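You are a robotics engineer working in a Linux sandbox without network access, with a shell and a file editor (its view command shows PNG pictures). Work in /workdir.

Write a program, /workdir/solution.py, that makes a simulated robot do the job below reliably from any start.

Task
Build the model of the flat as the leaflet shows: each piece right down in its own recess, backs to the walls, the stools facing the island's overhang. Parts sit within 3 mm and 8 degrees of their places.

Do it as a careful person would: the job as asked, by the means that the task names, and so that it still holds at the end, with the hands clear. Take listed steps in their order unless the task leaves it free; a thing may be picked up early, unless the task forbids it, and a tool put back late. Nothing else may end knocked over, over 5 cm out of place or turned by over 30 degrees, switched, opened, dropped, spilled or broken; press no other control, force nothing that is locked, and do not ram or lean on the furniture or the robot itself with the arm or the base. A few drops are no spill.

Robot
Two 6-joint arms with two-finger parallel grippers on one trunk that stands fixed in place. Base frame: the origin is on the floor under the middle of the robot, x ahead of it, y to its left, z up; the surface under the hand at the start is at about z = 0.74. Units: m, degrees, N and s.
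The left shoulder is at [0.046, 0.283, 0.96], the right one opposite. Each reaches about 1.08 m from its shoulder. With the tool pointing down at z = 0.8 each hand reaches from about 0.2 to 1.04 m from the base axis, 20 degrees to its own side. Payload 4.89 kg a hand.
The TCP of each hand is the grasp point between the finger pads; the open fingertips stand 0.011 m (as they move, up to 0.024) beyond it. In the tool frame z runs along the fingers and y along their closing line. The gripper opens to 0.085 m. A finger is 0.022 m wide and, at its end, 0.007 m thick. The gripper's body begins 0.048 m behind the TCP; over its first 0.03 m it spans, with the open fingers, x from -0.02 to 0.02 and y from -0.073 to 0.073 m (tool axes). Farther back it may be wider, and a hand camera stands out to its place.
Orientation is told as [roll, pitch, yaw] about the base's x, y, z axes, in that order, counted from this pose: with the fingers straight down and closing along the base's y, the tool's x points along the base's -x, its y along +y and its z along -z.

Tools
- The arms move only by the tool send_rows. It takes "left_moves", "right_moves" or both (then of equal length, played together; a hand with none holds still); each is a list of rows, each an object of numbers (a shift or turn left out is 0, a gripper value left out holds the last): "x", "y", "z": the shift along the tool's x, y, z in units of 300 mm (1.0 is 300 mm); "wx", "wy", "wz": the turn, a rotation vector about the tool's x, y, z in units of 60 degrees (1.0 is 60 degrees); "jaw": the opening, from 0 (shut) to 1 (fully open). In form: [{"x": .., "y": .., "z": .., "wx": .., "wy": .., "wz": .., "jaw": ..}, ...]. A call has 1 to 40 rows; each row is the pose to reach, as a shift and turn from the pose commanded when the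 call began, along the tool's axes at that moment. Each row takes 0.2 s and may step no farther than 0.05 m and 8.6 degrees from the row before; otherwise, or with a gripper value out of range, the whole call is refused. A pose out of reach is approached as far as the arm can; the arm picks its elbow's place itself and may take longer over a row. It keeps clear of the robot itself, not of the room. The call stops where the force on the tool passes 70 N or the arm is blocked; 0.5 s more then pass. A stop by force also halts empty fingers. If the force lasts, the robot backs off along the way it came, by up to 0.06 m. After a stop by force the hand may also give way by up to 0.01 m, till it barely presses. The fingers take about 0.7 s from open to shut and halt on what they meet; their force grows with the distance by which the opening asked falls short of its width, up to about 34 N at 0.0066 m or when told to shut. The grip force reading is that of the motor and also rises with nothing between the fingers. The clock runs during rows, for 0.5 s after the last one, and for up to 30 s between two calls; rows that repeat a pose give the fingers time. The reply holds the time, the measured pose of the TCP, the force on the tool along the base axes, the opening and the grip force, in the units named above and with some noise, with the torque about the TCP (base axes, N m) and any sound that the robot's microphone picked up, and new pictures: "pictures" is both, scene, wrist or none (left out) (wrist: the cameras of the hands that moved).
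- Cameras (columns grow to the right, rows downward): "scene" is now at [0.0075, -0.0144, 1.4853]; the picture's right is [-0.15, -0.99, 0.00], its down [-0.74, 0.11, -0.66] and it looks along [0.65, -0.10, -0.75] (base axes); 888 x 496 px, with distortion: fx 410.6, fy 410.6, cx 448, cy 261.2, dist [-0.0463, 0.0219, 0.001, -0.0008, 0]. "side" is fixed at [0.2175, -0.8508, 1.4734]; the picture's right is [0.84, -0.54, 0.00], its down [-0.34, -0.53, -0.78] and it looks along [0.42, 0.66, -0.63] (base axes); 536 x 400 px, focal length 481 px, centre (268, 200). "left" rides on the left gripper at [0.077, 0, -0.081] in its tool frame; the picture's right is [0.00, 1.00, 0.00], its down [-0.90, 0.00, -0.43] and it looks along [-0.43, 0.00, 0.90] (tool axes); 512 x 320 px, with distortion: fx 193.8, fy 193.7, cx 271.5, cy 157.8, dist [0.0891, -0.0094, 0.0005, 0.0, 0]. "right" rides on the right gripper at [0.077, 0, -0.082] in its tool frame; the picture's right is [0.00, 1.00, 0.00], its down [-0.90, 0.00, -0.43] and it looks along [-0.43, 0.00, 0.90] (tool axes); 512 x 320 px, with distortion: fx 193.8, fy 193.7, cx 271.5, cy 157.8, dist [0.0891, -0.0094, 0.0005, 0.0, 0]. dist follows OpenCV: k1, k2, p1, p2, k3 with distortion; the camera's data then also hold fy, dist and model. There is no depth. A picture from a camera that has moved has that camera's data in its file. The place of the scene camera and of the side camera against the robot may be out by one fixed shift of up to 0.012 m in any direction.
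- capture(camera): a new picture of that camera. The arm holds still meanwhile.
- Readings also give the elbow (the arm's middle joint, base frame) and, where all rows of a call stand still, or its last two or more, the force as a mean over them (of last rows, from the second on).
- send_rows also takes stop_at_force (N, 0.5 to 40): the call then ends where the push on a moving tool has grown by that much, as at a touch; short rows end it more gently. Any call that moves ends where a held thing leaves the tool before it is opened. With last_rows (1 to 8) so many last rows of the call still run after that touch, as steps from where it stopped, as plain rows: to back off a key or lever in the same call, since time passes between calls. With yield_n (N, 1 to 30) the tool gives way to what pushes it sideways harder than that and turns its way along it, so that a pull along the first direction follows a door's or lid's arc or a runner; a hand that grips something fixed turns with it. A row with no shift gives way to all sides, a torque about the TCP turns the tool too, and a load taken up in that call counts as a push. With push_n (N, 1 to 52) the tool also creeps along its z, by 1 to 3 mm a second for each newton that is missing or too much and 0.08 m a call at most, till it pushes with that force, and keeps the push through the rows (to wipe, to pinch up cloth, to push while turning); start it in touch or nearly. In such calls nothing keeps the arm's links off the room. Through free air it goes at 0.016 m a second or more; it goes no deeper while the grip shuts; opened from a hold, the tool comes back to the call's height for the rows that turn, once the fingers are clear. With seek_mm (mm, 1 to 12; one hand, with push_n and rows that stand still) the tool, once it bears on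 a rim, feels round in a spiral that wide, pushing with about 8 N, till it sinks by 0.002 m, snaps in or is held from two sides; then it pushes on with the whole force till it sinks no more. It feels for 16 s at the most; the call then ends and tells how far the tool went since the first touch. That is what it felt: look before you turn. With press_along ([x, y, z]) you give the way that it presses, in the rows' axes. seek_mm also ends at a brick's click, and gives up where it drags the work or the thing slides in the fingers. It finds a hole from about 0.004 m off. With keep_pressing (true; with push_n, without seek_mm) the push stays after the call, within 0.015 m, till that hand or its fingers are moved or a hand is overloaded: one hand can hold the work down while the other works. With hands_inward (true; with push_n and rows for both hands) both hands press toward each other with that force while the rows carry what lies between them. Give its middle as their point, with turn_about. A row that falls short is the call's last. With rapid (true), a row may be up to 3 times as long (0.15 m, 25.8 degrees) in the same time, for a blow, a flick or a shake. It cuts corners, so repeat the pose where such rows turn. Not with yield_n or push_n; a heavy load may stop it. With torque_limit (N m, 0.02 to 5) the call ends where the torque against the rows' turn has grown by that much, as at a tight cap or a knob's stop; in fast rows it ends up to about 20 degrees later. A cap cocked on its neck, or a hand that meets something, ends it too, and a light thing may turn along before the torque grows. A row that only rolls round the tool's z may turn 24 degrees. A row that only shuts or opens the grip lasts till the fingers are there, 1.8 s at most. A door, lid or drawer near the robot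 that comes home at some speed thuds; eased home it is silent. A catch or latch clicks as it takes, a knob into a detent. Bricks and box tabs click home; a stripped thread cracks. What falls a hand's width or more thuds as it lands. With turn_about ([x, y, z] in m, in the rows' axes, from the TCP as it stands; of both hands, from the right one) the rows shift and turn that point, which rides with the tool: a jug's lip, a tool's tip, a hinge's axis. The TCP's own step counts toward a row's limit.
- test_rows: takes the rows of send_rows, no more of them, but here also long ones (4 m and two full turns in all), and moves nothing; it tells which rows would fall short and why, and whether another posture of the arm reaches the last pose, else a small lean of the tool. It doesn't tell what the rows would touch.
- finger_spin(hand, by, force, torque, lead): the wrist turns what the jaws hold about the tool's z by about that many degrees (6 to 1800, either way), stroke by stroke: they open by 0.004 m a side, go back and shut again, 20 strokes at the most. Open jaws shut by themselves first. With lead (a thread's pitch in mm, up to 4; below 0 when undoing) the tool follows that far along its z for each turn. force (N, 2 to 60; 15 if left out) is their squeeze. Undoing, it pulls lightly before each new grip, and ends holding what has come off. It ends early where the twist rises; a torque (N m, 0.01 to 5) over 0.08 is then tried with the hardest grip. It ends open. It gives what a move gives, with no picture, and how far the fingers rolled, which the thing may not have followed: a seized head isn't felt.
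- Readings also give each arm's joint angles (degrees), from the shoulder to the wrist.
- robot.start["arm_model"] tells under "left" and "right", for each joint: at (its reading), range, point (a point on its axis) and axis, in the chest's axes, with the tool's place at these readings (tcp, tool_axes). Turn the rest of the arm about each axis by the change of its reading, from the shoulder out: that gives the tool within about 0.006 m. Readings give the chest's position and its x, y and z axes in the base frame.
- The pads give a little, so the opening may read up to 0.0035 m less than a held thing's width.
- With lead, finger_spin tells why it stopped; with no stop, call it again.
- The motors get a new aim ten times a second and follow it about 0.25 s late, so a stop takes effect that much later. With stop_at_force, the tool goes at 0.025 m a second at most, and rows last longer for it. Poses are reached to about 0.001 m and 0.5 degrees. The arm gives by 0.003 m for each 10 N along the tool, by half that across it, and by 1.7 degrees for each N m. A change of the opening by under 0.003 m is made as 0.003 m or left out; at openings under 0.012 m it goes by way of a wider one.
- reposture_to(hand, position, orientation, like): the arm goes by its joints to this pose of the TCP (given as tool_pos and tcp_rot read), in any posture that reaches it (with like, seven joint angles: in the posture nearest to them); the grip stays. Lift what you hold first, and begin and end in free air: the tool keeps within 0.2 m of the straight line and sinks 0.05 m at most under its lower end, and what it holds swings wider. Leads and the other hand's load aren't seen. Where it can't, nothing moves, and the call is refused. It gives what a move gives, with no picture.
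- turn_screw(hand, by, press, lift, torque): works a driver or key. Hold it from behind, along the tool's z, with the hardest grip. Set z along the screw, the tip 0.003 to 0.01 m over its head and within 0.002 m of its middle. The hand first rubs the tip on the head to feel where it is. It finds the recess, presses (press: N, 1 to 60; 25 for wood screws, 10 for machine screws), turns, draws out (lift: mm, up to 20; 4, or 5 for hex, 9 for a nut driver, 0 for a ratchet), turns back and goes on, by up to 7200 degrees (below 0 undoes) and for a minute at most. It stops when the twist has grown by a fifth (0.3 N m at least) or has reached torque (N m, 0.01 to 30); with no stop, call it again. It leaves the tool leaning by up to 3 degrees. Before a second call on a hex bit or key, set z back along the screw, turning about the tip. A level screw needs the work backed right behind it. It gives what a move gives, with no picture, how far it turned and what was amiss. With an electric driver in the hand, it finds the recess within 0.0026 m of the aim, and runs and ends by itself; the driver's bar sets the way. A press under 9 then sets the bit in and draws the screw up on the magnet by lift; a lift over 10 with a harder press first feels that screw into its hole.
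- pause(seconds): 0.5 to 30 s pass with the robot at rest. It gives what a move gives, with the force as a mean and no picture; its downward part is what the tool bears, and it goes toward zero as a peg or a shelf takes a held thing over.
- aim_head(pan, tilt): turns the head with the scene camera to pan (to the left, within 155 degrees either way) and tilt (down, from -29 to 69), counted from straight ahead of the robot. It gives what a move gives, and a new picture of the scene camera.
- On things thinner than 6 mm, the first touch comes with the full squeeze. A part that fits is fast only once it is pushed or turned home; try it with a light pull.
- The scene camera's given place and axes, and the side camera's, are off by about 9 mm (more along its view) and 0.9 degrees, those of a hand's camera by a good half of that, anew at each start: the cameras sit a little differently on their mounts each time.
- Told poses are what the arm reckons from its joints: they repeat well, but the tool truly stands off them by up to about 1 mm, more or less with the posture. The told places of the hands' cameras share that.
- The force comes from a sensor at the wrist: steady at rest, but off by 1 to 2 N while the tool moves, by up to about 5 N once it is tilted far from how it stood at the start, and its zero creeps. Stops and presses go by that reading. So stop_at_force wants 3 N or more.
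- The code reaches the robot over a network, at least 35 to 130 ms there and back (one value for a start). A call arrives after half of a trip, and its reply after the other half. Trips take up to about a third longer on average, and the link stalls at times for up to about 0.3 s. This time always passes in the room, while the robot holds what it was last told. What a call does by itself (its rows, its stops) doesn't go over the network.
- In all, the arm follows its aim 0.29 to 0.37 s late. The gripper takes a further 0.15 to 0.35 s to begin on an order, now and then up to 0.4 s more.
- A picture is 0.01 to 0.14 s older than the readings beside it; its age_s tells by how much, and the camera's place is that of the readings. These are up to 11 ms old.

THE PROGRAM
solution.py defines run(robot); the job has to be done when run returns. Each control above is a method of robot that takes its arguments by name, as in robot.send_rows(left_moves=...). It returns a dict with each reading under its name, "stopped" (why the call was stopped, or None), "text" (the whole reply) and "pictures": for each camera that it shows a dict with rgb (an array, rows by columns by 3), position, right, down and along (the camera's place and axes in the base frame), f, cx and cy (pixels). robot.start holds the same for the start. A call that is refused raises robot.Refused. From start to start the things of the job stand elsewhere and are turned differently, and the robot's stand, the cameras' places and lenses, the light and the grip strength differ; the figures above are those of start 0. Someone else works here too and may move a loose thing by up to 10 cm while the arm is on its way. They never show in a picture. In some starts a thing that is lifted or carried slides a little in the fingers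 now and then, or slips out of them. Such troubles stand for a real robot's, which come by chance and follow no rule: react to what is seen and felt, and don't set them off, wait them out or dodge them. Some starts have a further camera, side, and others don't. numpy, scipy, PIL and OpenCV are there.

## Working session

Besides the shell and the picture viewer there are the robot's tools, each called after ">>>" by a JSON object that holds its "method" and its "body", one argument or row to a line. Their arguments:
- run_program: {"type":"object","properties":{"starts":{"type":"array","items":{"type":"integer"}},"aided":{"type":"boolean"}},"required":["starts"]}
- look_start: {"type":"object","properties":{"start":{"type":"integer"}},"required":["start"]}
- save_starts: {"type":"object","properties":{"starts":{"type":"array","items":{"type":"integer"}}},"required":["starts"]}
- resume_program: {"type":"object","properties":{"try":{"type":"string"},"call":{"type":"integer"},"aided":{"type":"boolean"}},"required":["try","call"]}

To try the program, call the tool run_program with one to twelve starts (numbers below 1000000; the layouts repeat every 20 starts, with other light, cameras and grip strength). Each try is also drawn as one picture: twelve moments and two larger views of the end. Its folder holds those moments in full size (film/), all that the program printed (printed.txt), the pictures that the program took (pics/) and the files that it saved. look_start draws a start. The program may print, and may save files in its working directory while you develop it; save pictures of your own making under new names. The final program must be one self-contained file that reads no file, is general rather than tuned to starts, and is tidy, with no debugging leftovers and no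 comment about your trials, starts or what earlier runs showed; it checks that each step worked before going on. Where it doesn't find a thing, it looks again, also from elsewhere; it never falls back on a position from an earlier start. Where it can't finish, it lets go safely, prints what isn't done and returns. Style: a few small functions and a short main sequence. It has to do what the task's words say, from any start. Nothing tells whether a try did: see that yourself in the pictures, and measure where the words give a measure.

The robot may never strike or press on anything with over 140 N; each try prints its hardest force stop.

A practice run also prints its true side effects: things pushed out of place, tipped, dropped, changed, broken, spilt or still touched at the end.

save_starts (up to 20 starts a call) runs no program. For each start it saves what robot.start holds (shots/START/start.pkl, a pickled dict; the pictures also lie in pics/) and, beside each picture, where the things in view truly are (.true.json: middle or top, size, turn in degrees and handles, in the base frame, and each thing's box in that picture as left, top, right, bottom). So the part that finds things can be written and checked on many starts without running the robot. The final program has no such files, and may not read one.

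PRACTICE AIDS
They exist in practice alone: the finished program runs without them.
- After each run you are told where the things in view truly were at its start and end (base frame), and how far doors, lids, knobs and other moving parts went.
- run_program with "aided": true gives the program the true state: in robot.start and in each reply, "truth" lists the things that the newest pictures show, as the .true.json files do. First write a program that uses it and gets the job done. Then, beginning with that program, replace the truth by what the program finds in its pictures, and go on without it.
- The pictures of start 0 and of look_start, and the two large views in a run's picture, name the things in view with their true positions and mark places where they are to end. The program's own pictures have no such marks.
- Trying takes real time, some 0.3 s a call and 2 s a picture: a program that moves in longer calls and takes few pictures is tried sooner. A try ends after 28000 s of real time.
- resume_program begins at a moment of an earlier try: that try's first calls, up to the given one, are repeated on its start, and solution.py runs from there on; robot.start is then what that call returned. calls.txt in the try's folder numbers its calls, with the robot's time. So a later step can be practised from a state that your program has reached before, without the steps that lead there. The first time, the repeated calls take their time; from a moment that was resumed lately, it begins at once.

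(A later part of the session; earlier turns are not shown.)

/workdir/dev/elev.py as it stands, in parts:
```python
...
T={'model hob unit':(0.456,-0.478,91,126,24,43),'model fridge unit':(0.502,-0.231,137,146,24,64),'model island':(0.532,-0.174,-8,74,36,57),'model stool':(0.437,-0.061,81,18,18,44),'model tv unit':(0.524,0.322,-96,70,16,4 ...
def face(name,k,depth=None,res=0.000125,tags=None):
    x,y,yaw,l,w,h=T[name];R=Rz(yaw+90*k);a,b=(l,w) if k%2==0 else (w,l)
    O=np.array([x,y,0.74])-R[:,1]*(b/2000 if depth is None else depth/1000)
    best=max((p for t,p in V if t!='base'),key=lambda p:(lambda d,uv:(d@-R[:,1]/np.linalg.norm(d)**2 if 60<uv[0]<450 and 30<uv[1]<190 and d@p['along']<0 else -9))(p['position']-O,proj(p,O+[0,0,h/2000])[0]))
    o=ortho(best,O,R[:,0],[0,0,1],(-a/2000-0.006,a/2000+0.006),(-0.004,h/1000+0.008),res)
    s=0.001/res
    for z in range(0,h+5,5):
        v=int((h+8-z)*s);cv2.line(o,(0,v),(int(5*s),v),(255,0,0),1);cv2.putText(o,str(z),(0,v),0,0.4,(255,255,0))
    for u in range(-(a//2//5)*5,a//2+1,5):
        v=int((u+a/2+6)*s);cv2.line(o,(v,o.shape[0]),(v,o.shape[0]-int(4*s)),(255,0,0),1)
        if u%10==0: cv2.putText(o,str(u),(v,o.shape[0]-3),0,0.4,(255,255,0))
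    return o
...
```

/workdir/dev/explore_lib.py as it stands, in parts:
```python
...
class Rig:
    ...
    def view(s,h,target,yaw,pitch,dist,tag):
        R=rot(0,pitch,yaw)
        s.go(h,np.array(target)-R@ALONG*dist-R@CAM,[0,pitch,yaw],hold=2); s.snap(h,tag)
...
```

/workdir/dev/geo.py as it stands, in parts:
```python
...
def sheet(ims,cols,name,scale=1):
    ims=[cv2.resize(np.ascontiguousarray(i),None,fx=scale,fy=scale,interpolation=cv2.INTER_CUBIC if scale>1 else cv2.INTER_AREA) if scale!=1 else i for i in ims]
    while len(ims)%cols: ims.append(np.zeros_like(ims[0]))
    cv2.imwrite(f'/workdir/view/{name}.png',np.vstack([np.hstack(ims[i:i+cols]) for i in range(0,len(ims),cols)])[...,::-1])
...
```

View /workdir/view/a.png

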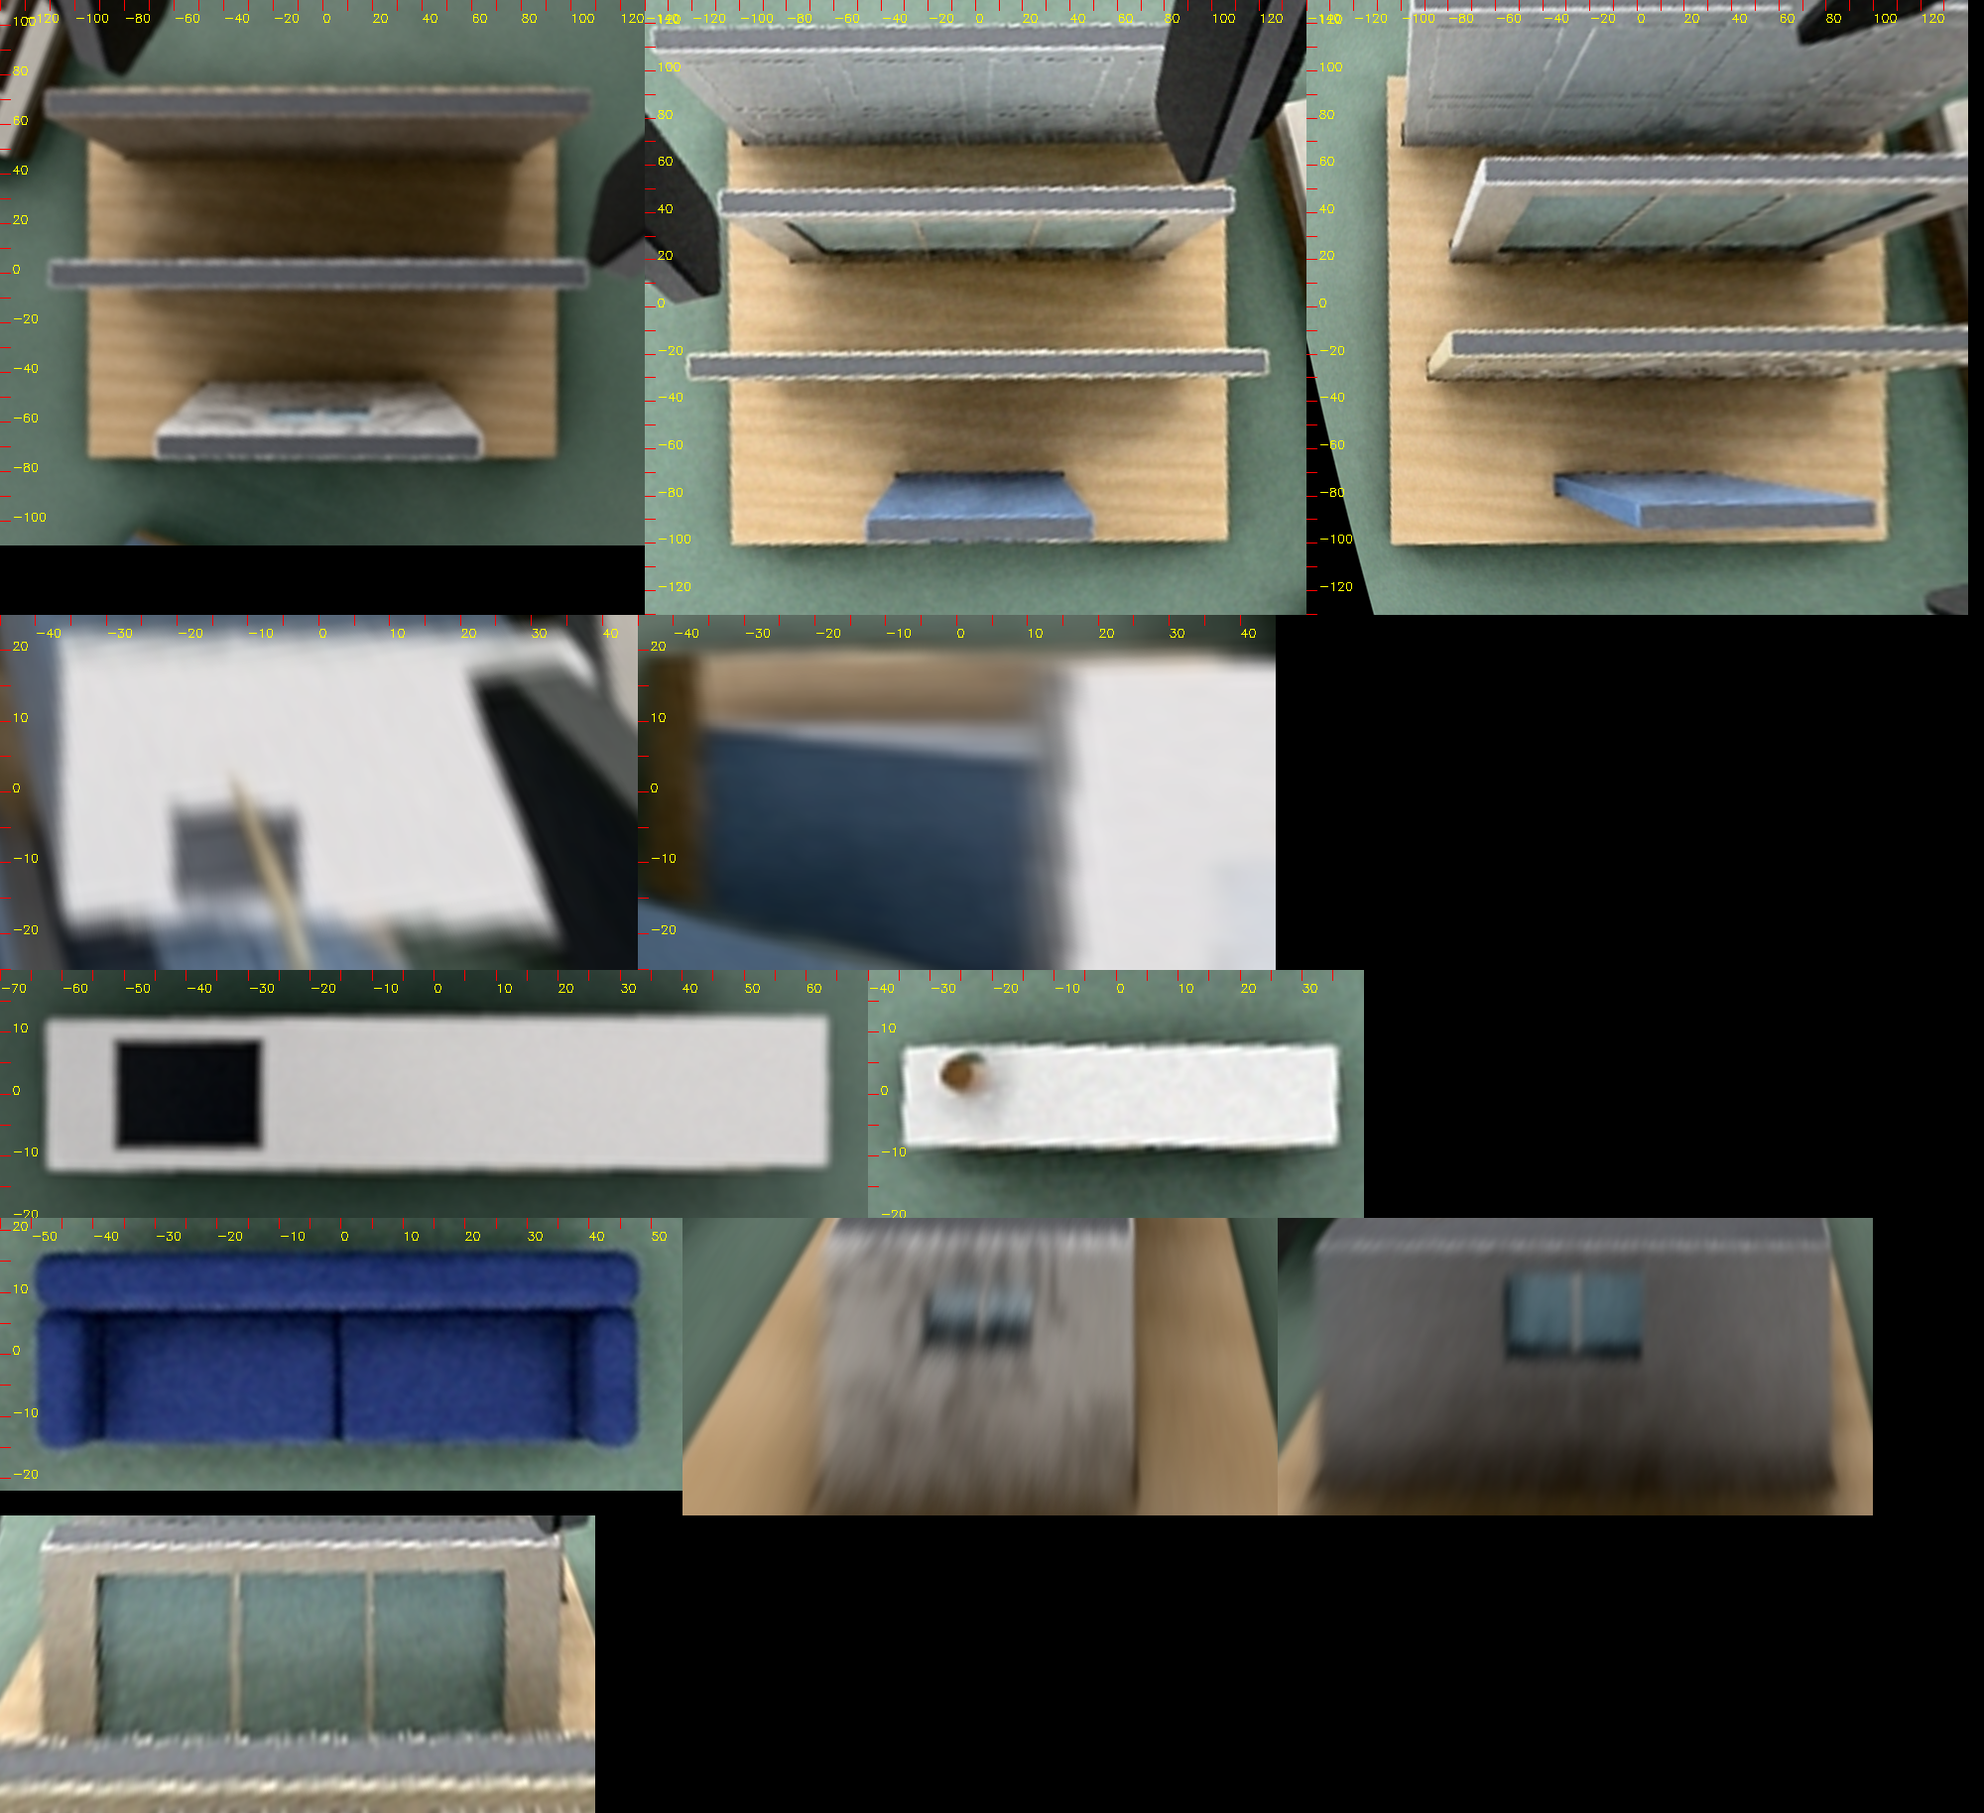

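```bash
cd /workdir/dev; cat > core0.py <<'EOF'
import cv2
import numpy as np
from scipy.spatial.transform import Rotation

inv = np.linalg.inv


def frame(x=0.0, y=0.0, z=0.0, roll=0.0, pitch=0.0, yaw=0.0):
    pose = np.eye(4)
    pose[:3, :3] = Rotation.from_euler("xyz", [roll, pitch, yaw], degrees=True).as_matrix()
    pose[:3, 3] = x, y, z
    return pose


def coords(pose):
    return np.r_[pose[:3, 3], Rotation.from_matrix(pose[:3, :3]).as_euler("xyz", degrees=True)]


def carry(pose, points):
    return points @ pose[:3, :3].T + pose[:3, 3]


def unit(v):
    return v / np.maximum(np.linalg.norm(v, axis=-1, keepdims=True), 1e-9)


def box(colour, x0, x1, y0, y1, z0, z1, radius=0.0):
    return colour, np.array([[x0, y0], [x1, y0], [x1, y1], [x0, y1]], float), z0, z1, radius


def disc(colour, x, y, radius, z0, z1, sides=24):
    a = np.arange(sides) * 2 * np.pi / sides
    return colour, np.c_[x + radius * np.cos(a), y + radius * np.sin(a)], z0, z1, 0.0


def spaced(length, step):
    n = max(1, round(length / step))
    return (np.arange(n) + 0.5) / n


class Shape:
    def __init__(self, parts, step=2.0):
        self.parts = parts
        planes, self.first, edges = [], [], []
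        up = np.array([0.0, 0, 1])
        for colour, outline, z0, z1, radius in parts:
            ring = np.c_[outline, np.zeros(len(outline))]
            out = np.cross(unit(np.roll(ring, -1, 0) - ring), up)
            self.first.append(len(planes))
            planes += [np.r_[n, n @ p] for n, p in zip(out, ring)] + [np.r_[up, z1], np.r_[-up, -z0]]
            for i, (a, n) in enumerate(zip(ring, out)):
                b, before = ring[(i + 1) % len(ring)], out[i - 1]
                lines = [(a + z1 * up, b + z1 * up, n, up), (a + z0 * up, b + z0 * up, n, -up)]
                if len(ring) == 4:
                    lines.append((a + z0 * up, a + z1 * up, n, before))
                for p, q, n1, n2 in lines:
                    length, along = np.linalg.norm(q - p), unit(q - p)
                    trim = radius + 1.0 if len(ring) == 4 else 0
                    if length > 2 * trim + 0.5:
                        for t in spaced(length - 2 * trim, step):
                            at = p + along * (trim + t * (length - 2 * trim)) - radius * (n1 + n2)
                            edges.append(np.r_[at, along, n1, n2, radius, len(self.first) - 1])
        self.planes, self.edges = np.array(planes), np.array(edges)
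        self.shrink = np.repeat([0.15 + 0.3 * p[4] for p in parts], np.diff(self.first + [len(planes)]))

    def hides(self, points, eye, grow=0.0):
        offset = self.planes[:, 3] - self.shrink + grow
        a = points @ self.planes[:, :3].T - offset
        b = self.planes[:, :3] @ eye - offset
        t = a / np.where(a == b, 1e-9, a - b)
        enter = np.maximum.reduceat(np.where(a > 0, np.where(b > 0, 2.0, t), 0.0), self.first, axis=1)
        leave = np.minimum.reduceat(np.where((a <= 0) & (b > 0), t, 1.0), self.first, axis=1)
        return (enter < leave).any(1)

    def outline(self, eye):
        at, along, n1, n2, radius = np.split(self.edges[:, :13], [3, 6, 9, 12], axis=1)
        look = unit(eye - at)
        facing = ((n1 * look).sum(1) > 0).astype(int) + ((n2 * look).sum(1) > 0)
        side = unit(np.cross(along, look))
        at = at + radius * side * np.sign((side * (n1 + n2)).sum(1, keepdims=True))
        seen = np.where(radius[:, 0] > 0, facing == 1, facing > 0) & ~self.hides(at, eye)
        return at[seen], along[seen], np.nonzero(seen)[0]


class View:
    def __init__(self, picture, mount=np.eye(4)):
        self.rgb = picture["rgb"].astype(np.float32)
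        self.told = np.eye(4)
        self.told[:3, :3] = Rotation.from_matrix(np.array([picture[k] for k in ("right", "down", "along")]).T).as_matrix()
        self.told[:3, 3] = 1000 * np.array(picture["position"])
        self.pose = self.told @ mount
        self.focal = np.array([picture["f"], picture.get("fy", picture["f"])])
        self.centre = np.array([picture["cx"], picture["cy"]])
        self.dist = np.array(picture.get("dist", np.zeros(5)), float)

    def pixels(self, points):
        k1, k2, p1, p2, k3 = self.dist
        depth = np.maximum(points[..., 2], 1e-3)
        x, y = points[..., 0] / depth, points[..., 1] / depth
        r = np.minimum(x * x + y * y, 4.0)
        g = 1 + r * (k1 + r * (k2 + r * k3))
        bent = np.stack([x * g + 2 * p1 * x * y + p2 * (r + 2 * x * x), y * g + p1 * (r + 2 * y * y) + 2 * p2 * x * y], -1)
        return bent * self.focal + self.centre

    def inside(self, uv, margin=0):
        h, w = self.rgb.shape[:2]
        return (uv[..., 0] >= margin) & (uv[..., 0] <= w - 1 - margin) & (uv[..., 1] >= margin) & (uv[..., 1] <= h - 1 - margin)


def match_edges(view, shape, pose, reach, others=()):
    local = inv(view.pose) @ pose
    at, along, ids = shape.outline(inv(local)[:3, 3])
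    keep = view.inside(view.pixels(carry(local, at)), 4)
    for other, where in others:
        keep &= ~other.hides(carry(inv(where) @ pose, at), (inv(where) @ view.pose)[:3, 3], 1.5)
    at, along, ids = at[keep], along[keep], ids[keep]
    if not len(at):
        return at, np.zeros((0, 2)), np.zeros((0, 2)), np.zeros(0), ids
    uv = view.pixels(carry(local, at))
    run = view.pixels(carry(local, at + 0.5 * along)) - uv
    tangent = unit(run)
    normal = tangent[:, ::-1] * [-1, 1]
    steps = np.arange(-reach - 1, reach + 1.01, 0.25)
    profile = 0
    for shift in (-0.8, 0, 0.8):
        q = ((uv + shift * tangent)[:, None] + steps[:, None] * normal[:, None]).astype(np.float32)
        profile = profile + cv2.remap(view.rgb, q[..., 0], q[..., 1], cv2.INTER_CUBIC) / 3
    slope = np.linalg.norm(profile[:, 6:] - profile[:, :-6], axis=2)
    before, here, after, steps = slope[:, :-2], slope[:, 1:-1], slope[:, 2:], steps[4:-4]
    merit = np.where((here >= before) & (here > after), here * np.exp(-0.5 * (steps / reach) ** 2), 0)
    pick = np.arange(len(at)), merit.argmax(1)
    a, b, c = before[pick], here[pick], after[pick]
    offset = steps[pick[1]] + 0.125 * (a - c) / np.minimum(a - 2 * b + c, -1e-6)
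    weight = np.where(merit[pick] > 0, np.clip((b - 10) / 40, 0, 1), 0) * np.minimum(1, 2 * np.linalg.norm(run, axis=1))
    return at, uv + np.clip(offset, -reach, reach)[:, None] * normal, normal, weight, ids


def solve(views, matches, locals_of, x, spread, tolerance):
    def misses(x):
        return np.concatenate([((v.pixels(carry(local, m[0])) - m[1]) * m[2]).sum(1) for v, m, local in zip(views, matches, locals_of(x))])
    weight = np.concatenate([m[3] for m in matches])
    for _ in range(4):
        r = misses(x)
        J = np.array([(misses(x + d) - r) / 0.01 for d in 0.01 * np.eye(len(x))]).T
        w = weight / (1 + (r / tolerance) ** 2)
        H = J.T @ (w[:, None] * J) + np.diag(1 / np.square(spread))
        x = x - np.linalg.solve(H, J.T @ (w * r) + x / np.square(spread))
    return x, misses(x), weight, H


def fit(views, shape, pose, spread, reaches=(3, 2, 1.25, 1.25), others=()):
    x = np.zeros(6)
    for reach in reaches:
        matches = [match_edges(v, shape, pose @ frame(*x), reach, others) for v in views]
        x, r, w, H = solve(views, matches, lambda x: [inv(v.pose) @ pose @ frame(*x) for v in views], x, spread, reach / 3)
    return pose @ frame(*x), float(np.mean((np.abs(r) < 0.7) & (w > 0))) if len(r) else 0.0, H


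def legs(half, z0, z1):
    return [box("brass", x - 1, x + 1, y - 1, y + 1, z0, z1, 0.99) for x in (-half, half) for y in (-half, half)]


def plinth(length, width):
    return box("wood", -length / 2, length / 2, -width / 2, width / 2, 1, 8)


def wall(colour, length):
    return [box(colour, -length / 2, length / 2, -4, 4, 0, 80)]


PARTS = {
    "fridge": [plinth(146, 24), box("blue", -73, 0, -12, 12, 8, 64), box("blue", 0, 73, -12, 12, 52, 64), box("white", 0, 73, 10, 12, 8, 52),
               box("blue", 34.5, 37.5, -12, 10, 8, 52), box("blue", 70, 73, -12, 10, 8, 52)],
    "hob": [plinth(126, 24), box("blue", -63, 63, -12, 12, 8, 40), box("white", -63, 63, -12, 12, 40, 42.6), box("black", -52, -28, -9, 9, 42, 43),
            box("black", -51, -29, -12.3, -11, 16, 38)],
    "island": [plinth(74, 36), box("blue", -36, 36, -18, 8, 8, 40), box("white", -37, 37, -18, 18, 40, 43), box("steel", -21, -3, -16, -2, 42, 43.3),
               box("brass", -13, -11, 0, 2, 43, 57, 0.99)],
    "stool": [plinth(18, 18), box("taupe", -8.5, 8.5, -8.5, 8.5, 28, 35, 2), box("taupe", -8.5, 8.5, 5, 8.5, 34, 44, 1.5), *legs(6, 8, 28)],
    "sofa": [plinth(98, 32), box("navy", -48.5, 48.5, -15.5, 15.5, 8, 21, 1.5), box("navy", -48.5, 48.5, 7, 15.5, 21, 36, 3),
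             box("navy", -48.5, -40.5, -15.5, 7, 21, 34, 3), box("navy", 40.5, 48.5, -15.5, 7, 21, 34, 3), box("navy", -40, 40, -14.5, 7, 21, 27, 2)],
    "tv": [plinth(70, 16), box("white", -35, 35, -8, 8, 8, 27), box("wood", -28, -22, 0, 6, 27, 43, 2.9)],
    "large": [plinth(30, 30), disc("white", 0, 0, 14.5, 22, 25), *legs(8.5, 8, 22)],
    "small": [plinth(22, 22), disc("white", 0, 0, 10.5, 26, 29), *legs(6, 8, 26)],
}
EOF
cat > dims.py <<'EOF'
from core0 import *
import pickle, geo
from elev import T as TR
np.set_printoptions(suppress=True,linewidth=200,precision=2)
V=pickle.load(open('cal7.pkl','rb'))
def draw(v,shape,pose,s=4,half=60,others=()):
    local=inv(v.pose)@pose;c=v.pixels(carry(local,np.array([[0,0,20.]])))[0]
    M=np.array([[s,0,(half-c[0])*s],[0,s,(half-c[1])*s]]);im=cv2.warpAffine(v.rgb,M,(2*half*s,2*half*s),flags=cv2.INTER_CUBIC).clip(0,255).astype('uint8')
    m=match_edges(v,shape,pose,1.25,others)
    for p,w in zip(v.pixels(carry(local,m[0])),m[3]):
        q=((p-c+half)*s).round().astype(int);cv2.circle(im,tuple(q),1,(255,0,0) if w>0 else (255,255,0),-1)
    return im[::-1,::-1]
nm={'fridge':'model fridge unit','hob':'model hob unit','island':'model island','stool':'model stool','sofa':'model sofa','tv':'model tv unit','large':'large model table','small':'small model table'}
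if __name__=='__main__':
  ims=[]
  for k,n in nm.items():
    vs=[View(p) for t,p in V if t==n];sh=Shape(PARTS[k],1.0);x,y,yaw=TR[n][:3]
    P,q,H=fit(vs,sh,frame(x*1000,y*1000,740,0,0,yaw),[5,5,1,.1,.1,5])
    print(k,coords(P),q)
    # per-part dimension residuals
    for i,part in enumerate(PARTS[k]):
        if part[0]=='brass' and i>3: continue
        A=[];b=[];W=[]
        for v in vs:
            at,uv,nrm,w,ids=match_edges(v,sh,P,1.5);e=sh.edges[ids];sel=(e[:,13]==i)&(w>0)
            local=inv(v.pose)@P
            for a,u,nn,ww,ee in zip(at[sel],uv[sel],nrm[sel],w[sel],e[sel]):
                row=np.zeros(7);p0=v.pixels(carry(local,a))
                for n_ in (ee[6:9],ee[9:12]):
                    j=np.argmax(abs(n_));col=2*j+(n_[j]>0) if len(part[1])==4 or j==2 else 6
                    row[col]+=(v.pixels(carry(local,a+0.1*n_*(np.sign(n_[j]) if col<6 else 1)))-p0)@nn/0.1
                A.append(row);b.append((u-p0)@nn);W.append(ww)
        if not A: continue
        A=np.array(A);b=np.array(b);W=np.array(W);d=np.zeros(7)
        for it in range(10):
            w=W/(1+((A@d-b)/0.4)**2);d=np.linalg.solve(A.T@(w[:,None]*A)+np.eye(7)*2,A.T@(w*b))
        o=part[1];print('    ',part[0],np.r_[o[:,0].min(),o[:,0].max(),o[:,1].min(),o[:,1].max(),part[2],part[3],0]+d,len(b))
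    half={'fridge':90,'hob':80,'sofa':66,'island':66}.get(k,40)
    ims+=[cv2.resize(draw(vs[j],sh,P,5,half),(400,400),interpolation=cv2.INTER_AREA) for j in ((0,5) if k!='island' else (1,2))]
  geo.sheet(ims,4,'a')
EOF
python3 dims.py
```

```text
fridge [ 502.54 -230.05  740.09   -0.01   -0.    136.64] 0.6534280486492304
     wood [-72.63  72.85 -11.92  12.16   0.68   7.64   0.  ] 2031
     blue [-72.72  -0.15 -12.23  12.15   8.36  64.06   0.  ] 2711
     blue [ -0.28  72.94 -12.1   12.15  52.46  63.87   0.  ] 2123
     white [-0.06 73.26  9.46 11.99  7.43 52.42  0.  ] 952
     blue [ 33.64  36.88 -11.83   9.49   8.13  52.03   0.  ] 339
     blue [ 69.53  73.31 -11.68   9.21   8.19  51.95   0.  ] 508
hob [ 455.78 -477.75  740.56    0.02    0.11   91.03] 0.7599118942731278
     wood [-63.1   62.87 -12.15  12.16   0.63   7.88   0.  ] 1569
     blue [-63.07  62.96 -12.38  11.87   7.8   40.59   0.  ] 2201
     white [-62.95  63.12 -12.17  12.17  40.49  42.53   0.  ] 3247
     black [-51.59 -28.22  -8.63   8.83  42.    42.98   0.  ] 684
     black [-50.92 -29.55 -12.51 -11.    16.49  38.12   0.  ] 204
island [ 532.43 -172.98  740.48    0.13   -0.15   -8.25] 0.5974715155298892
     wood [-37.    37.27 -18.13  18.45   1.61   7.9    0.  ] 1491
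     blue [-36.39  36.31 -18.01   8.1    8.46  40.     0.  ] 916
     white [-37.04  37.25 -18.16  18.34  40.43  42.97   0.  ] 2329
     steel [-21.71  -3.87 -15.25  -2.2   42.    43.17   0.  ] 368
stool [437.44 -59.76 740.05  -0.03   0.    79.11] 0.693516699410609
     wood [-8.88  9.02 -9.22  8.81  1.64  7.88  0.  ] 714
     taupe [-8.66  8.84 -8.95  8.86 28.09 35.22  0.  ] 341
     taupe [-8.63  8.46  5.01  8.93 34.06 44.43  0.  ] 250
     brass [-7.43 -5.4  -6.91 -4.8   8.   28.    0.  ] 143
sofa [531.74 179.16 740.45   0.08  -0.01 126.12] 0.6602870813397129
     wood [-48.87  48.71 -15.72  15.83   0.48   8.55   0.  ] 1754
     navy [-49.02  48.96 -15.87  15.99   7.79  21.2    0.  ] 1070
     navy [-48.8   48.79   6.96  15.97  20.34  36.02   0.  ] 1386
     navy [-49.04 -40.5  -15.37   6.88  20.45  34.62   0.  ] 254
     navy [ 40.66  48.94 -15.7    6.91  20.67  34.71   0.  ] 270
     navy [-40.06  39.83 -15.51   7.    20.77  25.29   0.  ] 1092
tv [523.69 321.27 740.38   0.07   0.02 -95.89] 0.938141545110751
     wood [-34.82  34.77  -7.8    7.83   0.59   7.91   0.  ] 1217
     white [-35.    34.95  -8.07   8.07   8.24  26.9    0.  ] 2319
     wood [-27.37 -21.81  -0.17   6.34  27.    43.     0.  ] 139
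large [495.83  32.3  740.09  -0.01  -0.04  10.43] 0.7716262975778547
     wood [-14.9   14.91 -14.9   14.94   1.11   7.93   0.  ] 1174
     white [-14.5   14.5  -14.5   14.5   22.27  25.13   0.6 ] 1132
     brass [-9.21 -7.8  -9.86 -7.9   8.   22.    0.  ] 69
     brass [-9.6  -7.86  7.74  9.9   8.   22.    0.  ] 70
small [ 447.29  298.88  740.07   -0.01   -0.02 -176.72] 0.7172093023255814
     wood [-10.93  10.96 -10.96  10.93   1.07   7.82   0.  ] 834
     white [-10.5   10.5  -10.5   10.5   26.4   29.08   0.61] 853
     brass [-7.23 -5.05 -7.14 -5.46  8.   26.    0.  ] 95
     brass [-7.12 -5.06  5.26  7.57  8.   26.    0.  ] 98
```

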